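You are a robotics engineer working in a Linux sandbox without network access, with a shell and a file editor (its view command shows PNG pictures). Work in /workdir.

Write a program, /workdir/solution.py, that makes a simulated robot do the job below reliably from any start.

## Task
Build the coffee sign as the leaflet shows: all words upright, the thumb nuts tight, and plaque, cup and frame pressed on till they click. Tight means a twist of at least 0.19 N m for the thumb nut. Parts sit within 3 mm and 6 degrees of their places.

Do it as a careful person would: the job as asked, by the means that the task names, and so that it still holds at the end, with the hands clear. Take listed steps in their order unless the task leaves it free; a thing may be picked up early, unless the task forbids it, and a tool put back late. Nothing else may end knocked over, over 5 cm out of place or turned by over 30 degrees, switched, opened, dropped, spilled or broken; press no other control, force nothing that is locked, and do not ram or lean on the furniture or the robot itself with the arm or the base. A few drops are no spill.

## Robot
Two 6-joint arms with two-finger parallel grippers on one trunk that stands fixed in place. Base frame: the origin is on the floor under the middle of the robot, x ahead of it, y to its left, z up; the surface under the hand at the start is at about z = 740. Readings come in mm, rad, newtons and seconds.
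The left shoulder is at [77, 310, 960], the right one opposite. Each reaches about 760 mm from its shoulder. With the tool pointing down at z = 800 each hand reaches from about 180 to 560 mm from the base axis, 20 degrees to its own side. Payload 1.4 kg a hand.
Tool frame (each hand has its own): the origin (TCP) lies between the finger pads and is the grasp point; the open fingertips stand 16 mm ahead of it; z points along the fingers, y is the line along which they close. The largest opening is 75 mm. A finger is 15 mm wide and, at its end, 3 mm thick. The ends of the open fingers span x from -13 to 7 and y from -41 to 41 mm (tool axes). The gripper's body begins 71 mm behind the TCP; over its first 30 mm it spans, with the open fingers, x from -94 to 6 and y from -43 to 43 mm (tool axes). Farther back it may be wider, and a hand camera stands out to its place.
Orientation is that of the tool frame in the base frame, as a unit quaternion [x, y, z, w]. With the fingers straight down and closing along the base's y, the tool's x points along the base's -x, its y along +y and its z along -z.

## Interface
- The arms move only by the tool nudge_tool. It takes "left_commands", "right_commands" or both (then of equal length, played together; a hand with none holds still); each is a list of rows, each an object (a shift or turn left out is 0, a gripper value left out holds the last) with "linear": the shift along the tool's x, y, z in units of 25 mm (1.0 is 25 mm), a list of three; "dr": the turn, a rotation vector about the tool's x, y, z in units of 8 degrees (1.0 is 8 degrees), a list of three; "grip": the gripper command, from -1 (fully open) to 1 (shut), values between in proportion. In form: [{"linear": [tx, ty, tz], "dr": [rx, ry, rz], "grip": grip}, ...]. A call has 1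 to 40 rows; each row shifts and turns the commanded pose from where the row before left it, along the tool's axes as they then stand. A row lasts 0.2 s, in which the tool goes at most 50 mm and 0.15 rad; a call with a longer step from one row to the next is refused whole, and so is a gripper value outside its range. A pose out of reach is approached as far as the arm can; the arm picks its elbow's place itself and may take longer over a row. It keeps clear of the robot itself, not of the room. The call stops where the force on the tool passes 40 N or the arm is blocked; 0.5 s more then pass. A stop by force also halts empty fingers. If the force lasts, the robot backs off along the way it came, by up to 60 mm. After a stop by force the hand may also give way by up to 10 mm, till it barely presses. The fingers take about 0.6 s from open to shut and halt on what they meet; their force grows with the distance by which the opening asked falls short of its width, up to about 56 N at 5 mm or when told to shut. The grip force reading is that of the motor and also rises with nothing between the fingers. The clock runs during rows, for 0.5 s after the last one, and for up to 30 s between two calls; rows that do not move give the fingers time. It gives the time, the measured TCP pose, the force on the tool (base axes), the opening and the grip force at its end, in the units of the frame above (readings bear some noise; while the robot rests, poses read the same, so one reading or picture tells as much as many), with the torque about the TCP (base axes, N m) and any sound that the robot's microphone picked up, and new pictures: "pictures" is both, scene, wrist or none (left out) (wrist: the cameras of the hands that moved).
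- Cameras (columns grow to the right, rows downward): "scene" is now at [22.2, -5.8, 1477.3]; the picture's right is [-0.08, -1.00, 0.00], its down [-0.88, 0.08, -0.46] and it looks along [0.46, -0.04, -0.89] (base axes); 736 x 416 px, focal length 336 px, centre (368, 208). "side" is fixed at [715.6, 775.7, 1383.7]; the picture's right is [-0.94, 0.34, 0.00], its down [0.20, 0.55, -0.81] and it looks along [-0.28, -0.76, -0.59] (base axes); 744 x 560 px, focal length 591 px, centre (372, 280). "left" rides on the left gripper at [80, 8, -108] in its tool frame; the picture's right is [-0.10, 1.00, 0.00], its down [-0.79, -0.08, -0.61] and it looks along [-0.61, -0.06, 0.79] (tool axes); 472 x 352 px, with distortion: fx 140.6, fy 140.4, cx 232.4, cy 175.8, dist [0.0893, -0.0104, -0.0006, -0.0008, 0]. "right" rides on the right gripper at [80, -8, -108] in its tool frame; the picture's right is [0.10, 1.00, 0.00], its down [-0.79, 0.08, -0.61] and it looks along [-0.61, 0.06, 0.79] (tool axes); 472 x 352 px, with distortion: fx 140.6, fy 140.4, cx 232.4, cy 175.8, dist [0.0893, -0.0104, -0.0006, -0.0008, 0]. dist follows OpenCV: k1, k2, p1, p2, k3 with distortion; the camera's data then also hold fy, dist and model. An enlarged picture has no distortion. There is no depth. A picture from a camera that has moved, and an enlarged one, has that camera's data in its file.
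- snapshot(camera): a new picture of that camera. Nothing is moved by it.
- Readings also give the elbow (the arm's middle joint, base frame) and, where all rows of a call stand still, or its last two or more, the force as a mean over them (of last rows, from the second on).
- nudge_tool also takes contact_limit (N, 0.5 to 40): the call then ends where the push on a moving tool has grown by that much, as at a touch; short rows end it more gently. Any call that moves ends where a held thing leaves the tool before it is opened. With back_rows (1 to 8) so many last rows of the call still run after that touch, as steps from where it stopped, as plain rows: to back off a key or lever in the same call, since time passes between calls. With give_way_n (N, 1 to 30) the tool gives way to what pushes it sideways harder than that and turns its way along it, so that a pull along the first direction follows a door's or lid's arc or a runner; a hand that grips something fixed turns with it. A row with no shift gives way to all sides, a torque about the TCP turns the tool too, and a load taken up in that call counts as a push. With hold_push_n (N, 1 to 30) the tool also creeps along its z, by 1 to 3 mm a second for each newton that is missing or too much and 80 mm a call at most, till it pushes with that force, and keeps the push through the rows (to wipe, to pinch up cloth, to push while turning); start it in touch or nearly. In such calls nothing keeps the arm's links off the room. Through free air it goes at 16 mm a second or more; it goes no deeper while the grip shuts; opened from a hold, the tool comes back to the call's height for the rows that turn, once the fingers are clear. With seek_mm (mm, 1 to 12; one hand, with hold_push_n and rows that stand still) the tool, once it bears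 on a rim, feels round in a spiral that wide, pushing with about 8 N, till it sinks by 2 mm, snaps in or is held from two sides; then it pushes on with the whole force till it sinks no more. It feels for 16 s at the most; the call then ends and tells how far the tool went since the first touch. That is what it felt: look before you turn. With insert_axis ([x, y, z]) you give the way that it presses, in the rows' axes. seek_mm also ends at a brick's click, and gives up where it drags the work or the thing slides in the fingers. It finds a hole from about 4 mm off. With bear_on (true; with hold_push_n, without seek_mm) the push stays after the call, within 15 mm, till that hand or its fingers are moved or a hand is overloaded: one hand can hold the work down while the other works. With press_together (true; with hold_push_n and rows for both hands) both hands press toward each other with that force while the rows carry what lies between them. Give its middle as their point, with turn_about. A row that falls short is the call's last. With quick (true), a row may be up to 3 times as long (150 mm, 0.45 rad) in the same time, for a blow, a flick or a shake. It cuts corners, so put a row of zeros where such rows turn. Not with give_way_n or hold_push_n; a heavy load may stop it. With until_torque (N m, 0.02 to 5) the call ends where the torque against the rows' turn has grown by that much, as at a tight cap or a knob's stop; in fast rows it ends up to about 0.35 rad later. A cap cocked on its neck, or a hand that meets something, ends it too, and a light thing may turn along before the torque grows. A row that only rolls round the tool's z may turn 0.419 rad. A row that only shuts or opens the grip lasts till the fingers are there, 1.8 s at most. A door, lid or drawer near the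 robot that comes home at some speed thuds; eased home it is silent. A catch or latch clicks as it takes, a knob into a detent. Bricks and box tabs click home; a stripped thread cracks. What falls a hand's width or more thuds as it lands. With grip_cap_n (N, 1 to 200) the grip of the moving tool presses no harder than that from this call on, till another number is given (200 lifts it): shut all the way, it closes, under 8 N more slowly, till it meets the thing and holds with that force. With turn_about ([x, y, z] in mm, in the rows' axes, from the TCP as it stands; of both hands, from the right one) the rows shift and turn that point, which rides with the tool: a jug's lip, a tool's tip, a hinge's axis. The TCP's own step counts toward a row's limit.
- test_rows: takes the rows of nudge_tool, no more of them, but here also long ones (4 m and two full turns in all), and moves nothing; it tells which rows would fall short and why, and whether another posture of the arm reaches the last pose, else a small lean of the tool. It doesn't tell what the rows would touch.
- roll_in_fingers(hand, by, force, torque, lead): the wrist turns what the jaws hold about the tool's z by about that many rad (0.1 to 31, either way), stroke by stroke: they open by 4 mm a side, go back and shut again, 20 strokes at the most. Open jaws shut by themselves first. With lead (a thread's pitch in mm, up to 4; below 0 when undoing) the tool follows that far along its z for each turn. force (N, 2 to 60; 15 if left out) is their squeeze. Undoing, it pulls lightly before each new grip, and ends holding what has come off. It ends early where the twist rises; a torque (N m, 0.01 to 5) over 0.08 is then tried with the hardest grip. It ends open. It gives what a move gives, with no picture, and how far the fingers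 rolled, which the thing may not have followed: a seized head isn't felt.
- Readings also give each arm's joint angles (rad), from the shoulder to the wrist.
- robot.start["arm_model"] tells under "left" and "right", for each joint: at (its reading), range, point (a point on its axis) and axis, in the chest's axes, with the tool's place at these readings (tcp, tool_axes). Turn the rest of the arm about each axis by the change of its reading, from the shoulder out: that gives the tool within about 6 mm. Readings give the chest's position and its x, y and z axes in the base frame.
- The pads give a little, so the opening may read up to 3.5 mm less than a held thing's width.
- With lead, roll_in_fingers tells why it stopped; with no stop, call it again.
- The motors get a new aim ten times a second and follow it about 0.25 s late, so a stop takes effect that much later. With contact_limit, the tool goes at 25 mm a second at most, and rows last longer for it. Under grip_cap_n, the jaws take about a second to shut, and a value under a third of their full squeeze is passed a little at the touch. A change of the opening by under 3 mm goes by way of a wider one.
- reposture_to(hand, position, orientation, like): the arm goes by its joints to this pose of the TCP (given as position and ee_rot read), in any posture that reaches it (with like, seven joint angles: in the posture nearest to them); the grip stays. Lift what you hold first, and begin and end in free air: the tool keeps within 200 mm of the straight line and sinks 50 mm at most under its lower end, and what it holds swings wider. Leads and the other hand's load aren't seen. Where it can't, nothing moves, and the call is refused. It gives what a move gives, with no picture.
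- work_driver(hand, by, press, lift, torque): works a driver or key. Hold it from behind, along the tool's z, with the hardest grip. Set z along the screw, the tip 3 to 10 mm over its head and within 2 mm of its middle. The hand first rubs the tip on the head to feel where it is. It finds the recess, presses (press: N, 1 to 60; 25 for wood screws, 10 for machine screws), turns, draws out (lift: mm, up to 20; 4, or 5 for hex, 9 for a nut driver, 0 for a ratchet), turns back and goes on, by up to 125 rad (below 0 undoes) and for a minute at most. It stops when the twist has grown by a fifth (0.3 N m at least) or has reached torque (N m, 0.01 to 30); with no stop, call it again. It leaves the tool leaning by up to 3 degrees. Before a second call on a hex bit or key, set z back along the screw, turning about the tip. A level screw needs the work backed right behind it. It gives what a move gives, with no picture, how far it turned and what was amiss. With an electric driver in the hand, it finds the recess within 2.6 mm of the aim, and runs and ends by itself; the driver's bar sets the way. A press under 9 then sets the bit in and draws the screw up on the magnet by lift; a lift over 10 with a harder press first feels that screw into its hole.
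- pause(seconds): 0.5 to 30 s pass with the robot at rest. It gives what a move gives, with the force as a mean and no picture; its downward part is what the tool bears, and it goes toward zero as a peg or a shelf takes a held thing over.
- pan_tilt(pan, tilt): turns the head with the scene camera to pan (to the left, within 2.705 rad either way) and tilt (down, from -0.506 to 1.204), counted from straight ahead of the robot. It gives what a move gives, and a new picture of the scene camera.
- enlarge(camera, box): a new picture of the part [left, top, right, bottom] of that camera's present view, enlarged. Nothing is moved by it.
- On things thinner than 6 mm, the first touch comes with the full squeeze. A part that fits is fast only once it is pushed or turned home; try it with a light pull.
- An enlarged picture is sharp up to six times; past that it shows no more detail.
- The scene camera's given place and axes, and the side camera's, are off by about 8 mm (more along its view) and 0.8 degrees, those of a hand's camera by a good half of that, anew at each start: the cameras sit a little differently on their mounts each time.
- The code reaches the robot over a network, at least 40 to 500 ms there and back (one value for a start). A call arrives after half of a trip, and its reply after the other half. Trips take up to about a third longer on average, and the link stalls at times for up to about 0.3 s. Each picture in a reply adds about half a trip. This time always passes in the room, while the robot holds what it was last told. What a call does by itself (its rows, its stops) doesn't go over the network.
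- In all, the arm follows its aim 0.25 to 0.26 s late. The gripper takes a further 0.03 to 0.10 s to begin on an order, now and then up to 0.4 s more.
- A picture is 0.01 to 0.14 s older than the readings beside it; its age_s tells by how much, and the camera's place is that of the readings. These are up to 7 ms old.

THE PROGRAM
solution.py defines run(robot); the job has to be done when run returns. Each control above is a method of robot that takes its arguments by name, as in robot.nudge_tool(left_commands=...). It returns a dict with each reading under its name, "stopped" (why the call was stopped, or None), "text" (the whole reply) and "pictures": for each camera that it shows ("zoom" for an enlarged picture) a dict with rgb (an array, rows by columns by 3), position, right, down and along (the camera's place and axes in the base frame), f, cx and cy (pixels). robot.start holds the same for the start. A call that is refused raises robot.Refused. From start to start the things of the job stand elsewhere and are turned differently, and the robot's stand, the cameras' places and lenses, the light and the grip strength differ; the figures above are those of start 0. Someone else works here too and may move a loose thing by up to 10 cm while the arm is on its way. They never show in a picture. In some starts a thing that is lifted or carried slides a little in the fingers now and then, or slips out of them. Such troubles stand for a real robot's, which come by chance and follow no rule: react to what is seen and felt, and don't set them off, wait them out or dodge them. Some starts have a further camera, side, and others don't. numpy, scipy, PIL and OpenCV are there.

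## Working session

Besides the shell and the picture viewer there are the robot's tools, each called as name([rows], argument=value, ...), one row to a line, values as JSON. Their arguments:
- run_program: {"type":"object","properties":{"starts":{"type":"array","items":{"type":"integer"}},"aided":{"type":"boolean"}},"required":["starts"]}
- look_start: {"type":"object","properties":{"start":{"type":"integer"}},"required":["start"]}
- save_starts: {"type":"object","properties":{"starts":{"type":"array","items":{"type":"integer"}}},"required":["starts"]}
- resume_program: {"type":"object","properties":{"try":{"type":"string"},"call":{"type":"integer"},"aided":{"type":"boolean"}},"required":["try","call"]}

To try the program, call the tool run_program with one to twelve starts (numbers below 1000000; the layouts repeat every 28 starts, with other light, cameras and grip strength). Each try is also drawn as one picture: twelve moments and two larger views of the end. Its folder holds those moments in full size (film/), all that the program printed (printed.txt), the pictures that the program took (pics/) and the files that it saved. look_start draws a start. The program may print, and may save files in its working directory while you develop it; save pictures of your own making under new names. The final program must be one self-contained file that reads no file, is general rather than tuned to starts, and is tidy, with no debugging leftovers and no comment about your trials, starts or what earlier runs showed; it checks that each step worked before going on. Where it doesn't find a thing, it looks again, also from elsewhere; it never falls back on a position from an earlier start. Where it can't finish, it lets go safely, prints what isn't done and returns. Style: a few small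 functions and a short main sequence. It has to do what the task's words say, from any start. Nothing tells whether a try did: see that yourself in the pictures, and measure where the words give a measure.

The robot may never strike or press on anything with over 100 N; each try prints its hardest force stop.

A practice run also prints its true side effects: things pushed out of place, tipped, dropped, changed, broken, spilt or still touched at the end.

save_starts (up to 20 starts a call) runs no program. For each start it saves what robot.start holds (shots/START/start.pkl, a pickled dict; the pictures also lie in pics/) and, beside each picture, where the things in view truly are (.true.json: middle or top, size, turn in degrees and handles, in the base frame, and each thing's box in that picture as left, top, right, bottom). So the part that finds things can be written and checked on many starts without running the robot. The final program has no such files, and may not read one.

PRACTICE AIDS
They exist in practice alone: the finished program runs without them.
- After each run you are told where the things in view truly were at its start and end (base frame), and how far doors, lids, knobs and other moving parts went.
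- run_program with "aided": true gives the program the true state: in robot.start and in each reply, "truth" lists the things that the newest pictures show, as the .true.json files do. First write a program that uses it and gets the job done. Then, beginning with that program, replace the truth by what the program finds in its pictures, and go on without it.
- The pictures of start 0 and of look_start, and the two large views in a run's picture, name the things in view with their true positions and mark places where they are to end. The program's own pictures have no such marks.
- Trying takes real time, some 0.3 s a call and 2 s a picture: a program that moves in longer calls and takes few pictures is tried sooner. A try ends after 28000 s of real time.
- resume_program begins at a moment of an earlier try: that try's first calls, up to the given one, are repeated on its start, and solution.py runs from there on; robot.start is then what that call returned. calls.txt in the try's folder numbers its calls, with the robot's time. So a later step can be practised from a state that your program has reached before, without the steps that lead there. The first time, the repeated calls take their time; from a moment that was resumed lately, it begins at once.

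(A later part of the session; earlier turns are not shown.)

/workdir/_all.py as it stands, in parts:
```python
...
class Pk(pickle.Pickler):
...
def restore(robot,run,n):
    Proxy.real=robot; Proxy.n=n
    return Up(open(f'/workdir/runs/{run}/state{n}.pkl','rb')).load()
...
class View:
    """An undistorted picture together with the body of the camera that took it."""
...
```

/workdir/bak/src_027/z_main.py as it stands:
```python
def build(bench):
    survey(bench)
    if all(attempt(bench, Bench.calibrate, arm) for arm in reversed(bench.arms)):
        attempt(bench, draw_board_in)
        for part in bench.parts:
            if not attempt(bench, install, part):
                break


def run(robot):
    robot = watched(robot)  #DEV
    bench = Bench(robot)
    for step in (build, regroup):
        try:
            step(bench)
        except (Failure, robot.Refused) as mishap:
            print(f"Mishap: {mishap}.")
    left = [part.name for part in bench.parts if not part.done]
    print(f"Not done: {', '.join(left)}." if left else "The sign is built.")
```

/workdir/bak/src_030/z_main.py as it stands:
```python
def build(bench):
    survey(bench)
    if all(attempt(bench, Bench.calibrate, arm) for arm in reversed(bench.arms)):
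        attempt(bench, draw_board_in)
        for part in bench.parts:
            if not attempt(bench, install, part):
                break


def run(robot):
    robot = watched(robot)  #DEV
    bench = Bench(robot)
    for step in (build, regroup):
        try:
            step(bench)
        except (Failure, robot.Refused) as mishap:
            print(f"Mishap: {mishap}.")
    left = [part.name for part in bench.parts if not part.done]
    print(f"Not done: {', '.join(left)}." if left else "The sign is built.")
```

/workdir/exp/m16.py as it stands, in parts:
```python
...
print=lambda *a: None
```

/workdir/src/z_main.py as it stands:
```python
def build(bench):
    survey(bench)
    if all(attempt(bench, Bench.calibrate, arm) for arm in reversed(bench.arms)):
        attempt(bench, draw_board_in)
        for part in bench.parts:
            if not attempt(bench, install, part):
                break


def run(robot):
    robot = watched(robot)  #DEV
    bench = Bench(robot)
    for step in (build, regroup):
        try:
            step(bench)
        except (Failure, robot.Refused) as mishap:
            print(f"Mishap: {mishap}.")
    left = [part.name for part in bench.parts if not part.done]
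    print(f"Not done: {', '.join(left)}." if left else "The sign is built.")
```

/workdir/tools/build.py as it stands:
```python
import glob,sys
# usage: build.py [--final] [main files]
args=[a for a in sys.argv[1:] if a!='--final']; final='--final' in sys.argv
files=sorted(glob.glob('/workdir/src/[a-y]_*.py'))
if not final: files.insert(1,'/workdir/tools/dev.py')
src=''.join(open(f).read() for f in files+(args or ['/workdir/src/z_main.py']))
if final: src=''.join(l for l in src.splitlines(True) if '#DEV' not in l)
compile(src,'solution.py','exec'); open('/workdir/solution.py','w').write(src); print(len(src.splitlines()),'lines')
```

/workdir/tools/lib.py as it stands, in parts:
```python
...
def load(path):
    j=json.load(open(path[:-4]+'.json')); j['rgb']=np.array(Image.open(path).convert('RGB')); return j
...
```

run_program(starts=[0,1,2,5,7,8,10,12], aided=true)

```text
start 0: the program crashed; ended at 12 s after 9 calls; force stops 0; side effects: none; picture: runs/032_start0/film.png
truly, at the start (base frame, mm): sign board middle [504.0, -41.0, 758.0], turned -84.0 degrees; letter tag middle [472.0, 178.0, 745.0], turned 100.0 degrees; letter tag middle [477.0, 365.0, 745.0], turned -151.0 degrees; letter tag middle [508.0, 260.0, 745.0], turned -89.0 degrees; long frame rail middle [471.0, -235.0, 747.0], turned 2.0 degrees; short frame rail middle [437.0, -382.0, 747.0], turned -93.0 degrees; long frame rail middle [476.0, -451.0, 747.0], turned -177.0 degrees; short frame rail middle [589.0, -343.0, 747.0], turned -90.0 degrees; word plaque middle [314.0, 98.0, 747.0], turned 99.0 degrees; cup ornament middle [301.0, -159.0, 747.0], turned -76.0 degrees; thumb nut middle [373.0, 140.0, 747.0], turned -177.0 degrees; thumb nut middle [394.0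, 359.0, 747.0], turned 174.0 degrees; thumb nut middle [714.0, 333.0, 747.0], turned -5.0 degrees
truly, at the end (base frame, mm): sign board middle [504.0, -41.0, 758.0], turned -84.0 degrees; letter tag middle [472.0, 178.0, 745.0], turned 100.0 degrees; letter tag middle [477.0, 365.0, 745.0], turned -151.0 degrees; letter tag middle [508.0, 260.0, 745.0], turned -89.0 degrees; long frame rail middle [471.0, -235.0, 747.0], turned 2.0 degrees; short frame rail middle [437.0, -382.0, 747.0], turned -93.0 degrees; long frame rail middle [476.0, -451.0, 747.0], turned -177.0 degrees; short frame rail middle [589.0, -343.0, 747.0], turned -90.0 degrees; word plaque middle [314.0, 98.0, 747.0], turned 99.0 degrees; cup ornament middle [301.0, -159.0, 747.0], turned -76.0 degrees; thumb nut middle [373.0, 140.0, 747.0], turned -177.0 degrees; thumb nut middle [394.0, 359.0, 747.0], turned 174.0 degrees; thumb nut middle [714.0, 333.0, 747.0], turned -5.0 degrees; partition wall middle [381.0, -543.0, 783.0], turned -90.0 degrees; end wall middle [436.0, -543.0, 787.0], turned -90.0 degrees; porch railing middle [381.0, -657.0, 767.0], turned -90.0 degrees
Traceback (most recent call last):
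  File "solution.py", line 1666, in run
    step(bench)
    ~~~~^^^^^^^
  File "solution.py", line 1699, in build
    survey(bench)
    ~~~~~~^^^^^^^
  File "solution.py", line 1161, in survey
    recognise(bench, views)
    ~~~~~~~~~^^^^^^^^^^^^^^
  File "solution.py", line 1691, in recognise
    _recognise(b,views)
    ~~~~~~~~~~^^^^^^^^^
  File "solution.py", line 1134, in recognise
    found = overview.find(missing, area, bench.things, riders) if missing else []
            ~~~~~~~~~~~~~^^^^^^^^^^^^^^^^^^^^^^^^^^^^^^^^^^^^^
  File "solution.py", line 948, in find
    note("  find", count, [(SHAPE_NAMES()[b.shape], round(b.q, 2), *tw(b.pose)[[0, 1, 5]].round()) for b in chosen[:count + 1]])  #DEV
    ~~~~^^^^^^^^^^^^^^^^^^^^^^^^^^^^^^^^^^^^^^^^^^^^^^^^^^^^^^^^^^^^^^^^^^^^^^^^^^^^^^^^^^^^^^^^^^^^^^^^^^^^^^^^^^^^^^^^^^^^^^^^
  File "solution.py", line 88, in note
    print(*[round(float(x),2) if isinstance(x,(float,np.floating)) else x for x in a],file=_LOG[0],flush=True)
    ~~~~~^^^^^^^^^^^^^^^^^^^^^^^^^^^^^^^^^^^^^^^^^^^^^^^^^^^^^^^^^^^^^^^^^^^^^^^^^^^^^^^^^^^^^^^^^^^^^^^^^^^^^
TypeError: <lambda>() got an unexpected keyword argument 'file'

start 1: the program crashed; ended at 11 s after 9 calls; force stops 0; side effects: none; picture: runs/032_start1/film.png
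truly, at the start (base frame, mm): sign board middle [479.0, -144.0, 758.0], turned 97.0 degrees; letter tag middle [371.0, 227.0, 745.0], turned 50.0 degrees; letter tag middle [660.0, 227.0, 745.0], turned 99.0 degrees; letter tag middle [497.0, 78.0, 745.0], turned -92.0 degrees; long frame rail middle [459.0, -329.0, 747.0], turned 4.0 degrees; short frame rail middle [477.0, -477.0, 747.0], turned -83.0 degrees; long frame rail middle [469.0, -388.0, 747.0], turned 0.0 degrees; short frame rail middle [393.0, -434.0, 747.0], turned 89.0 degrees; word plaque middle [321.0, -125.0, 747.0], turned -90.0 degrees; cup ornament middle [286.0, -382.0, 747.0], turned -94.0 degrees; thumb nut middle [604.0, 107.0, 747.0], turned 112.0 degrees; thumb nut middle [267.0, -70.0, 747.0], turned -60.0 degrees; thumb nut middle [367.0, 89.0, 747.0], turned -81.0 degrees; partition wall middle [381.0, -643.0, 783.0], turned -90.0 degrees
truly, at the end (base frame, mm): sign board middle [479.0, -144.0, 758.0], turned 97.0 degrees; letter tag middle [371.0, 227.0, 745.0], turned 50.0 degrees; letter tag middle [660.0, 227.0, 745.0], turned 99.0 degrees; letter tag middle [497.0, 78.0, 745.0], turned -92.0 degrees; long frame rail middle [459.0, -329.0, 747.0], turned 4.0 degrees; short frame rail middle [477.0, -477.0, 747.0], turned -83.0 degrees; long frame rail middle [469.0, -388.0, 747.0], turned 0.0 degrees; short frame rail middle [393.0, -434.0, 747.0], turned 89.0 degrees; word plaque middle [321.0, -125.0, 747.0], turned -90.0 degrees; cup ornament middle [286.0, -382.0, 747.0], turned -94.0 degrees; thumb nut middle [604.0, 107.0, 747.0], turned 112.0 degrees; thumb nut middle [267.0, -70.0, 747.0], turned -60.0 degrees; thumb nut middle [367.0, 89.0, 747.0], turned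 -81.0 degrees; partition wall middle [381.0, -643.0, 783.0], turned -90.0 degrees; end wall middle [436.0, -643.0, 787.0], turned -90.0 degrees; porch railing middle [381.0, -757.0, 767.0], turned -90.0 degrees
Traceback (most recent call last):
  File "solution.py", line 1666, in run
    step(bench)
    ~~~~^^^^^^^
  File "solution.py", line 1699, in build
    survey(bench)
    ~~~~~~^^^^^^^
  File "solution.py", line 1161, in survey
    recognise(bench, views)
    ~~~~~~~~~^^^^^^^^^^^^^^
  File "solution.py", line 1691, in recognise
    _recognise(b,views)
    ~~~~~~~~~~^^^^^^^^^
  File "solution.py", line 1134, in recognise
    found = overview.find(missing, area, bench.things, riders) if missing else []
            ~~~~~~~~~~~~~^^^^^^^^^^^^^^^^^^^^^^^^^^^^^^^^^^^^^
  File "solution.py", line 948, in find
    note("  find", count, [(SHAPE_NAMES()[b.shape], round(b.q, 2), *tw(b.pose)[[0, 1, 5]].round()) for b in chosen[:count + 1]])  #DEV
    ~~~~^^^^^^^^^^^^^^^^^^^^^^^^^^^^^^^^^^^^^^^^^^^^^^^^^^^^^^^^^^^^^^^^^^^^^^^^^^^^^^^^^^^^^^^^^^^^^^^^^^^^^^^^^^^^^^^^^^^^^^^^
  File "solution.py", line 88, in note
    print(*[round(float(x),2) if isinstance(x,(float,np.floating)) else x for x in a],file=_LOG[0],flush=True)
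    ~~~~~^^^^^^^^^^^^^^^^^^^^^^^^^^^^^^^^^^^^^^^^^^^^^^^^^^^^^^^^^^^^^^^^^^^^^^^^^^^^^^^^^^^^^^^^^^^^^^^^^^^^^
TypeError: <lambda>() got an unexpected keyword argument 'file'

start 2: the program crashed; ended at 8 s after 9 calls; force stops 0; side effects: none; picture: runs/032_start2/film.png
truly, at the start (base frame, mm): sign board middle [534.0, -1.0, 758.0], turned -89.0 degrees; letter tag middle [535.0, 211.0, 745.0], turned -75.0 degrees; letter tag middle [657.0, 428.0, 745.0], turned -61.0 degrees; letter tag middle [576.0, 296.0, 745.0], turned -91.0 degrees; long frame rail middle [576.0, -185.0, 747.0], turned 3.0 degrees; short frame rail middle [607.0, -342.0, 747.0], turned 73.0 degrees; long frame rail middle [560.0, -262.0, 747.0], turned -5.0 degrees; short frame rail middle [422.0, -348.0, 747.0], turned -108.0 degrees; word plaque middle [355.0, 144.0, 747.0], turned -106.0 degrees; cup ornament middle [386.0, -166.0, 747.0], turned 136.0 degrees; thumb nut middle [369.0, 295.0, 747.0], turned 90.0 degrees; thumb nut middle [421.0, 229.0, 747.0], turned -23.0 degrees; thumb nut middle [346.0, 373.0, 747.0], turned 66.0 degrees; partition wall middle [431.0, -493.0, 783.0], turned -90.0 degrees; end wall middle [486.0, -493.0, 787.0], turned -90.0 degrees; porch railing middle [431.0, -607.0, 767.0], turned -90.0 degrees
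truly, at the end (base frame, mm): sign board middle [534.0, -1.0, 758.0], turned -89.0 degrees; letter tag middle [535.0, 211.0, 745.0], turned -75.0 degrees; letter tag middle [657.0, 428.0, 745.0], turned -61.0 degrees; letter tag middle [576.0, 296.0, 745.0], turned -91.0 degrees; long frame rail middle [576.0, -185.0, 747.0], turned 3.0 degrees; short frame rail middle [607.0, -342.0, 747.0], turned 73.0 degrees; long frame rail middle [560.0, -262.0, 747.0], turned -5.0 degrees; short frame rail middle [422.0, -348.0, 747.0], turned -108.0 degrees; word plaque middle [355.0, 144.0, 747.0], turned -106.0 degrees; cup ornament middle [386.0, -166.0, 747.0], turned 136.0 degrees; thumb nut middle [369.0, 295.0, 747.0], turned 90.0 degrees; thumb nut middle [421.0, 229.0, 747.0], turned -23.0 degrees; thumb nut middle [346.0, 373.0, 747.0], turned 66.0 degrees; partition wall middle [431.0, -493.0, 783.0], turned -90.0 degrees; porch railing middle [431.0, -607.0, 767.0], turned -90.0 degrees; end wall middle [486.0, -493.0, 787.0], turned -90.0 degrees
Traceback (most recent call last):
  File "solution.py", line 1666, in run
    step(bench)
    ~~~~^^^^^^^
  File "solution.py", line 1699, in build
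    survey(bench)
    ~~~~~~^^^^^^^
  File "solution.py", line 1161, in survey
    recognise(bench, views)
    ~~~~~~~~~^^^^^^^^^^^^^^
  File "solution.py", line 1691, in recognise
    _recognise(b,views)
    ~~~~~~~~~~^^^^^^^^^
  File "solution.py", line 1134, in recognise
    found = overview.find(missing, area, bench.things, riders) if missing else []
            ~~~~~~~~~~~~~^^^^^^^^^^^^^^^^^^^^^^^^^^^^^^^^^^^^^
  File "solution.py", line 948, in find
    note("  find", count, [(SHAPE_NAMES()[b.shape], round(b.q, 2), *tw(b.pose)[[0, 1, 5]].round()) for b in chosen[:count + 1]])  #DEV
    ~~~~^^^^^^^^^^^^^^^^^^^^^^^^^^^^^^^^^^^^^^^^^^^^^^^^^^^^^^^^^^^^^^^^^^^^^^^^^^^^^^^^^^^^^^^^^^^^^^^^^^^^^^^^^^^^^^^^^^^^^^^^
  File "solution.py", line 88, in note
    print(*[round(float(x),2) if isinstance(x,(float,np.floating)) else x for x in a],file=_LOG[0],flush=True)
    ~~~~~^^^^^^^^^^^^^^^^^^^^^^^^^^^^^^^^^^^^^^^^^^^^^^^^^^^^^^^^^^^^^^^^^^^^^^^^^^^^^^^^^^^^^^^^^^^^^^^^^^^^^
TypeError: <lambda>() got an unexpected keyword argument 'file'

start 5: the program crashed; ended at 12 s after 9 calls; force stops 0; side effects: none; picture: runs/032_start5/film.png
truly, at the start (base frame, mm): sign board middle [543.0, -41.0, 758.0], turned -87.0 degrees; letter tag middle [582.0, 160.0, 745.0], turned -102.0 degrees; letter tag middle [582.0, 366.0, 745.0], turned 20.0 degrees; letter tag middle [580.0, 260.0, 745.0], turned -87.0 degrees; long frame rail middle [489.0, -233.0, 747.0], turned 3.0 degrees; short frame rail middle [494.0, -318.0, 747.0], turned -81.0 degrees; long frame rail middle [525.0, -272.0, 747.0], turned 0.0 degrees; short frame rail middle [665.0, -394.0, 747.0], turned 52.0 degrees; word plaque middle [354.0, 84.0, 747.0], turned 45.0 degrees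; cup ornament middle [446.0, -389.0, 747.0], turned -101.0 degrees; thumb nut middle [393.0, 215.0, 747.0], turned 43.0 degrees; thumb nut middle [464.0, 290.0, 747.0], turned 166.0 degrees; thumb nut middle [444.0, 227.0, 747.0], turned -140.0 degrees; partition wall middle [431.0, -543.0, 783.0], turned -90.0 degrees; end wall middle [486.0, -543.0, 787.0], turned -90.0 degrees
truly, at the end (base frame, mm): sign board middle [543.0, -41.0, 758.0], turned -87.0 degrees; letter tag middle [582.0, 160.0, 745.0], turned -102.0 degrees; letter tag middle [582.0, 366.0, 745.0], turned 20.0 degrees; letter tag middle [580.0, 260.0, 745.0], turned -87.0 degrees; long frame rail middle [489.0, -233.0, 747.0], turned 3.0 degrees; short frame rail middle [494.0, -318.0, 747.0], turned -81.0 degrees; long frame rail middle [525.0, -272.0, 747.0], turned 0.0 degrees; short frame rail middle [665.0, -394.0, 747.0], turned 52.0 degrees; word plaque middle [354.0, 84.0, 747.0], turned 45.0 degrees; cup ornament middle [446.0, -389.0, 747.0], turned -101.0 degrees; thumb nut middle [393.0, 215.0, 747.0], turned 43.0 degrees; thumb nut middle [464.0, 290.0, 747.0], turned 166.0 degrees; thumb nut middle [444.0, 227.0, 747.0], turned -140.0 degrees; partition wall middle [431.0, -543.0, 783.0], turned -90.0 degrees; porch railing middle [431.0, -657.0, 767.0], turned -90.0 degrees; end wall middle [486.0, -543.0, 787.0], turned -90.0 degrees
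Traceback (most recent call last):
  File "solution.py", line 1666, in run
    step(bench)
    ~~~~^^^^^^^
  File "solution.py", line 1699, in build
    survey(bench)
    ~~~~~~^^^^^^^
  File "solution.py", line 1161, in survey
    recognise(bench, views)
    ~~~~~~~~~^^^^^^^^^^^^^^
  File "solution.py", line 1691, in recognise
    _recognise(b,views)
    ~~~~~~~~~~^^^^^^^^^
  File "solution.py", line 1134, in recognise
    found = overview.find(missing, area, bench.things, riders) if missing else []
            ~~~~~~~~~~~~~^^^^^^^^^^^^^^^^^^^^^^^^^^^^^^^^^^^^^
  File "solution.py", line 948, in find
    note("  find", count, [(SHAPE_NAMES()[b.shape], round(b.q, 2), *tw(b.pose)[[0, 1, 5]].round()) for b in chosen[:count + 1]])  #DEV
    ~~~~^^^^^^^^^^^^^^^^^^^^^^^^^^^^^^^^^^^^^^^^^^^^^^^^^^^^^^^^^^^^^^^^^^^^^^^^^^^^^^^^^^^^^^^^^^^^^^^^^^^^^^^^^^^^^^^^^^^^^^^^
  File "solution.py", line 88, in note
    print(*[round(float(x),2) if isinstance(x,(float,np.floating)) else x for x in a],file=_LOG[0],flush=True)
    ~~~~~^^^^^^^^^^^^^^^^^^^^^^^^^^^^^^^^^^^^^^^^^^^^^^^^^^^^^^^^^^^^^^^^^^^^^^^^^^^^^^^^^^^^^^^^^^^^^^^^^^^^^
TypeError: <lambda>() got an unexpected keyword argument 'file'

start 7: the program crashed; ended at 11 s after 9 calls; force stops 0; side effects: none; picture: runs/032_start7/film.png
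truly, at the start (base frame, mm): sign board middle [500.0, -37.0, 758.0], turned -91.0 degrees; letter tag middle [556.0, 177.0, 745.0], turned -94.0 degrees; letter tag middle [556.0, 366.0, 745.0], turned -86.0 degrees; letter tag middle [552.0, 265.0, 745.0], turned -94.0 degrees; long frame rail middle [484.0, -231.0, 747.0], turned 4.0 degrees; short frame rail middle [294.0, -127.0, 747.0], turned -13.0 degrees; long frame rail middle [484.0, -330.0, 747.0], turned -21.0 degrees; short frame rail middle [556.0, -460.0, 747.0], turned 85.0 degrees; word plaque middle [336.0, 45.0, 747.0], turned 100.0 degrees; cup ornament middle [259.0, 41.0, 747.0], turned -178.0 degrees; thumb nut middle [418.0, 358.0, 747.0], turned 159.0 degrees; thumb nut middle [302.0, 225.0, 747.0], turned -23.0 degrees; thumb nut middle [421.0, 141.0, 747.0], turned -23.0 degrees; partition wall middle [381.0, -543.0, 783.0], turned -90.0 degrees; end wall middle [436.0, -543.0, 787.0], turned -90.0 degrees; leaflet middle [754.0, -34.0, 873.0], turned -91.0 degrees
truly, at the end (base frame, mm): sign board middle [500.0, -37.0, 758.0], turned -91.0 degrees; letter tag middle [556.0, 177.0, 745.0], turned -94.0 degrees; letter tag middle [556.0, 366.0, 745.0], turned -86.0 degrees; letter tag middle [552.0, 265.0, 745.0], turned -94.0 degrees; long frame rail middle [484.0, -231.0, 747.0], turned 4.0 degrees; short frame rail middle [294.0, -127.0, 747.0], turned -13.0 degrees; long frame rail middle [484.0, -330.0, 747.0], turned -21.0 degrees; short frame rail middle [556.0, -460.0, 747.0], turned 85.0 degrees; word plaque middle [336.0, 45.0, 747.0], turned 100.0 degrees; cup ornament middle [259.0, 41.0, 747.0], turned -178.0 degrees; thumb nut middle [418.0, 358.0, 747.0], turned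 159.0 degrees; thumb nut middle [302.0, 225.0, 747.0], turned -23.0 degrees; thumb nut middle [421.0, 141.0, 747.0], turned -23.0 degrees; partition wall middle [381.0, -543.0, 783.0], turned -90.0 degrees; porch railing middle [381.0, -657.0, 767.0], turned -90.0 degrees; end wall middle [436.0, -543.0, 787.0], turned -90.0 degrees
Traceback (most recent call last):
  File "solution.py", line 1666, in run
    step(bench)
    ~~~~^^^^^^^
  File "solution.py", line 1699, in build
    survey(bench)
    ~~~~~~^^^^^^^
  File "solution.py", line 1161, in survey
    recognise(bench, views)
    ~~~~~~~~~^^^^^^^^^^^^^^
  File "solution.py", line 1691, in recognise
    _recognise(b,views)
    ~~~~~~~~~~^^^^^^^^^
  File "solution.py", line 1134, in recognise
    found = overview.find(missing, area, bench.things, riders) if missing else []
            ~~~~~~~~~~~~~^^^^^^^^^^^^^^^^^^^^^^^^^^^^^^^^^^^^^
  File "solution.py", line 948, in find
    note("  find", count, [(SHAPE_NAMES()[b.shape], round(b.q, 2), *tw(b.pose)[[0, 1, 5]].round()) for b in chosen[:count + 1]])  #DEV
    ~~~~^^^^^^^^^^^^^^^^^^^^^^^^^^^^^^^^^^^^^^^^^^^^^^^^^^^^^^^^^^^^^^^^^^^^^^^^^^^^^^^^^^^^^^^^^^^^^^^^^^^^^^^^^^^^^^^^^^^^^^^^
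  File "solution.py", line 88, in note
    print(*[round(float(x),2) if isinstance(x,(float,np.floating)) else x for x in a],file=_LOG[0],flush=True)
    ~~~~~^^^^^^^^^^^^^^^^^^^^^^^^^^^^^^^^^^^^^^^^^^^^^^^^^^^^^^^^^^^^^^^^^^^^^^^^^^^^^^^^^^^^^^^^^^^^^^^^^^^^^
TypeError: <lambda>() got an unexpected keyword argument 'file'

start 8: the program crashed; ended at 10 s after 9 calls; force stops 0; side effects: none; picture: runs/032_start8/film.png
truly, at the start (base frame, mm): sign board middle [444.0, 61.0, 758.0], turned -96.0 degrees; letter tag middle [540.0, 259.0, 745.0], turned -90.0 degrees; letter tag middle [320.0, 468.0, 745.0], turned -95.0 degrees; letter tag middle [596.0, 396.0, 745.0], turned -74.0 degrees; long frame rail middle [458.0, -124.0, 747.0], turned 175.0 degrees; short frame rail middle [480.0, -231.0, 747.0], turned -95.0 degrees; long frame rail middle [496.0, -186.0, 747.0], turned 3.0 degrees; short frame rail middle [550.0, -293.0, 747.0], turned 99.0 degrees; word plaque middle [274.0, 108.0, 747.0], turned -68.0 degrees; cup ornament middle [347.0, -326.0, 747.0], turned 63.0 degrees; thumb nut middle [296.0, 278.0, 747.0], turned 26.0 degrees; thumb nut middle [360.0, 340.0, 747.0], turned -103.0 degrees; thumb nut middle [506.0, 346.0, 747.0], turned 74.0 degrees; partition wall middle [331.0, -443.0, 783.0], turned -90.0 degrees; end wall middle [386.0, -443.0, 787.0], turned -90.0 degrees; leaflet middle [727.0, 116.0, 873.0], turned -87.0 degrees
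truly, at the end (base frame, mm): sign board middle [444.0, 61.0, 758.0], turned -96.0 degrees; letter tag middle [540.0, 259.0, 745.0], turned -90.0 degrees; letter tag middle [320.0, 468.0, 745.0], turned -95.0 degrees; letter tag middle [596.0, 396.0, 745.0], turned -74.0 degrees; long frame rail middle [458.0, -124.0, 747.0], turned 175.0 degrees; short frame rail middle [480.0, -231.0, 747.0], turned -95.0 degrees; long frame rail middle [496.0, -186.0, 747.0], turned 3.0 degrees; short frame rail middle [550.0, -293.0, 747.0], turned 99.0 degrees; word plaque middle [274.0, 108.0, 747.0], turned -68.0 degrees; cup ornament middle [347.0, -326.0, 747.0], turned 63.0 degrees; thumb nut middle [296.0, 278.0, 747.0], turned 26.0 degrees; thumb nut middle [360.0, 340.0, 747.0], turned -103.0 degrees; thumb nut middle [506.0, 346.0, 747.0], turned 74.0 degrees; partition wall middle [331.0, -443.0, 783.0], turned -90.0 degrees; porch railing middle [331.0, -557.0, 767.0], turned -90.0 degrees; model bed middle [281.0, -675.0, 758.0], turned -95.0 degrees
Traceback (most recent call last):
  File "solution.py", line 1666, in run
    step(bench)
    ~~~~^^^^^^^
  File "solution.py", line 1699, in build
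    survey(bench)
    ~~~~~~^^^^^^^
  File "solution.py", line 1161, in survey
    recognise(bench, views)
    ~~~~~~~~~^^^^^^^^^^^^^^
  File "solution.py", line 1691, in recognise
    _recognise(b,views)
    ~~~~~~~~~~^^^^^^^^^
  File "solution.py", line 1134, in recognise
    found = overview.find(missing, area, bench.things, riders) if missing else []
            ~~~~~~~~~~~~~^^^^^^^^^^^^^^^^^^^^^^^^^^^^^^^^^^^^^
  File "solution.py", line 948, in find
    note("  find", count, [(SHAPE_NAMES()[b.shape], round(b.q, 2), *tw(b.pose)[[0, 1, 5]].round()) for b in chosen[:count + 1]])  #DEV
    ~~~~^^^^^^^^^^^^^^^^^^^^^^^^^^^^^^^^^^^^^^^^^^^^^^^^^^^^^^^^^^^^^^^^^^^^^^^^^^^^^^^^^^^^^^^^^^^^^^^^^^^^^^^^^^^^^^^^^^^^^^^^
  File "solution.py", line 88, in note
    print(*[round(float(x),2) if isinstance(x,(float,np.floating)) else x for x in a],file=_LOG[0],flush=True)
    ~~~~~^^^^^^^^^^^^^^^^^^^^^^^^^^^^^^^^^^^^^^^^^^^^^^^^^^^^^^^^^^^^^^^^^^^^^^^^^^^^^^^^^^^^^^^^^^^^^^^^^^^^^
TypeError: <lambda>() got an unexpected keyword argument 'file'

start 10: the program crashed; ended at 11 s after 9 calls; force stops 0; side effects: none; picture: runs/032_start10/film.png
truly, at the start (base frame, mm): sign board middle [557.0, 72.0, 758.0], turned -93.0 degrees; letter tag middle [554.0, 267.0, 745.0], turned -95.0 degrees; letter tag middle [704.0, 435.0, 745.0], turned 156.0 degrees; letter tag middle [550.0, 357.0, 745.0], turned -106.0 degrees; long frame rail middle [535.0, -114.0, 747.0], turned 8.0 degrees; short frame rail middle [334.0, -52.0, 747.0], turned -17.0 degrees; long frame rail middle [503.0, -189.0, 747.0], turned 5.0 degrees; short frame rail middle [535.0, -340.0, 747.0], turned 99.0 degrees; word plaque middle [410.0, 264.0, 747.0], turned 178.0 degrees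; cup ornament middle [470.0, -243.0, 747.0], turned -179.0 degrees; thumb nut middle [341.0, 488.0, 747.0], turned -24.0 degrees; thumb nut middle [366.0, 94.0, 747.0], turned -68.0 degrees; thumb nut middle [417.0, 335.0, 747.0], turned 23.0 degrees; partition wall middle [431.0, -443.0, 783.0], turned -90.0 degrees; end wall middle [486.0, -443.0, 787.0], turned -90.0 degrees; porch railing middle [431.0, -557.0, 767.0], turned -90.0 degrees
truly, at the end (base frame, mm): sign board middle [557.0, 72.0, 758.0], turned -93.0 degrees; letter tag middle [554.0, 267.0, 745.0], turned -95.0 degrees; letter tag middle [704.0, 435.0, 745.0], turned 156.0 degrees; letter tag middle [550.0, 357.0, 745.0], turned -106.0 degrees; long frame rail middle [535.0, -114.0, 747.0], turned 8.0 degrees; short frame rail middle [334.0, -52.0, 747.0], turned -17.0 degrees; long frame rail middle [503.0, -189.0, 747.0], turned 5.0 degrees; short frame rail middle [535.0, -340.0, 747.0], turned 99.0 degrees; word plaque middle [410.0, 264.0, 747.0], turned 178.0 degrees; cup ornament middle [470.0, -243.0, 747.0], turned -179.0 degrees; thumb nut middle [341.0, 488.0, 747.0], turned -24.0 degrees; thumb nut middle [366.0, 94.0, 747.0], turned -68.0 degrees; thumb nut middle [417.0, 335.0, 747.0], turned 23.0 degrees; partition wall middle [431.0, -443.0, 783.0], turned -90.0 degrees; porch railing middle [431.0, -557.0, 767.0], turned -90.0 degrees; model bed middle [381.0, -675.0, 758.0], turned -95.0 degrees
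Traceback (most recent call last):
  File "solution.py", line 1666, in run
    step(bench)
    ~~~~^^^^^^^
  File "solution.py", line 1699, in build
    survey(bench)
    ~~~~~~^^^^^^^
  File "solution.py", line 1161, in survey
    recognise(bench, views)
    ~~~~~~~~~^^^^^^^^^^^^^^
  File "solution.py", line 1691, in recognise
    _recognise(b,views)
    ~~~~~~~~~~^^^^^^^^^
  File "solution.py", line 1134, in recognise
    found = overview.find(missing, area, bench.things, riders) if missing else []
            ~~~~~~~~~~~~~^^^^^^^^^^^^^^^^^^^^^^^^^^^^^^^^^^^^^
  File "solution.py", line 948, in find
    note("  find", count, [(SHAPE_NAMES()[b.shape], round(b.q, 2), *tw(b.pose)[[0, 1, 5]].round()) for b in chosen[:count + 1]])  #DEV
    ~~~~^^^^^^^^^^^^^^^^^^^^^^^^^^^^^^^^^^^^^^^^^^^^^^^^^^^^^^^^^^^^^^^^^^^^^^^^^^^^^^^^^^^^^^^^^^^^^^^^^^^^^^^^^^^^^^^^^^^^^^^^
  File "solution.py", line 88, in note
    print(*[round(float(x),2) if isinstance(x,(float,np.floating)) else x for x in a],file=_LOG[0],flush=True)
    ~~~~~^^^^^^^^^^^^^^^^^^^^^^^^^^^^^^^^^^^^^^^^^^^^^^^^^^^^^^^^^^^^^^^^^^^^^^^^^^^^^^^^^^^^^^^^^^^^^^^^^^^^^
TypeError: <lambda>() got an unexpected keyword argument 'file'

start 12: the program crashed; ended at 10 s after 9 calls; force stops 0; side effects: none; picture: runs/032_start12/film.png
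truly, at the start (base frame, mm): sign board middle [528.0, -33.0, 758.0], turned -78.0 degrees; letter tag middle [558.0, 188.0, 745.0], turned -68.0 degrees; letter tag middle [601.0, 348.0, 745.0], turned -179.0 degrees; letter tag middle [417.0, 323.0, 745.0], turned 19.0 degrees; long frame rail middle [588.0, -403.0, 747.0], turned -177.0 degrees; short frame rail middle [419.0, -295.0, 747.0], turned -83.0 degrees; long frame rail middle [479.0, -245.0, 747.0], turned 0.0 degrees; short frame rail middle [623.0, -325.0, 747.0], turned -104.0 degrees; word plaque middle [349.0, 74.0, 747.0], turned 107.0 degrees; cup ornament middle [323.0, 174.0, 747.0], turned 167.0 degrees; thumb nut middle [407.0, 233.0, 747.0], turned 177.0 degrees; thumb nut middle [478.0, 442.0, 747.0], turned 43.0 degrees; thumb nut middle [416.0, 178.0, 747.0], turned 18.0 degrees
truly, at the end (base frame, mm): sign board middle [528.0, -33.0, 758.0], turned -78.0 degrees; letter tag middle [558.0, 188.0, 745.0], turned -68.0 degrees; letter tag middle [601.0, 348.0, 745.0], turned -179.0 degrees; letter tag middle [417.0, 323.0, 745.0], turned 19.0 degrees; long frame rail middle [588.0, -403.0, 747.0], turned -177.0 degrees; short frame rail middle [419.0, -295.0, 747.0], turned -83.0 degrees; long frame rail middle [479.0, -245.0, 747.0], turned 0.0 degrees; short frame rail middle [623.0, -325.0, 747.0], turned -104.0 degrees; word plaque middle [349.0, 74.0, 747.0], turned 107.0 degrees; cup ornament middle [323.0, 174.0, 747.0], turned 167.0 degrees; thumb nut middle [407.0, 233.0, 747.0], turned 177.0 degrees; thumb nut middle [478.0, 442.0, 747.0], turned 43.0 degrees; thumb nut middle [416.0, 178.0, 747.0], turned 18.0 degrees; partition wall middle [431.0, -493.0, 783.0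], turned -90.0 degrees; porch railing middle [431.0, -607.0, 767.0], turned -90.0 degrees; model bed middle [381.0, -725.0, 758.0], turned -95.0 degrees
Traceback (most recent call last):
  File "solution.py", line 1666, in run
    step(bench)
    ~~~~^^^^^^^
  File "solution.py", line 1699, in build
    survey(bench)
    ~~~~~~^^^^^^^
  File "solution.py", line 1161, in survey
    recognise(bench, views)
    ~~~~~~~~~^^^^^^^^^^^^^^
  File "solution.py", line 1691, in recognise
    _recognise(b,views)
    ~~~~~~~~~~^^^^^^^^^
  File "solution.py", line 1134, in recognise
    found = overview.find(missing, area, bench.things, riders) if missing else []
            ~~~~~~~~~~~~~^^^^^^^^^^^^^^^^^^^^^^^^^^^^^^^^^^^^^
  File "solution.py", line 948, in find
    note("  find", count, [(SHAPE_NAMES()[b.shape], round(b.q, 2), *tw(b.pose)[[0, 1, 5]].round()) for b in chosen[:count + 1]])  #DEV
    ~~~~^^^^^^^^^^^^^^^^^^^^^^^^^^^^^^^^^^^^^^^^^^^^^^^^^^^^^^^^^^^^^^^^^^^^^^^^^^^^^^^^^^^^^^^^^^^^^^^^^^^^^^^^^^^^^^^^^^^^^^^^
  File "solution.py", line 88, in note
    print(*[round(float(x),2) if isinstance(x,(float,np.floating)) else x for x in a],file=_LOG[0],flush=True)
    ~~~~~^^^^^^^^^^^^^^^^^^^^^^^^^^^^^^^^^^^^^^^^^^^^^^^^^^^^^^^^^^^^^^^^^^^^^^^^^^^^^^^^^^^^^^^^^^^^^^^^^^^^^
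TypeError: <lambda>() got an unexpected keyword argument 'file'
```

```bash
cd /workdir && sed -i '/^print=/d' exp/m16.py && rm -rf runs/032_*/pics && python3 tools/build.py src/z_main.py exp/m16.py && cat > /tmp/t.py <<'E'
exec(open('/workdir/tools/lib.py').read())
import io
b=restore(None,'031_start123',1077); p=load('/workdir/runs/031_start123/pics/005_zoom.png')
f=io.BytesIO(); Pk(f).dump((b,[View(p,b.head)]*6,b.parts[0],[])); print(len(f.getvalue()))
E
python3 /tmp/t.py
```

```text
1706 lines
5620099
```

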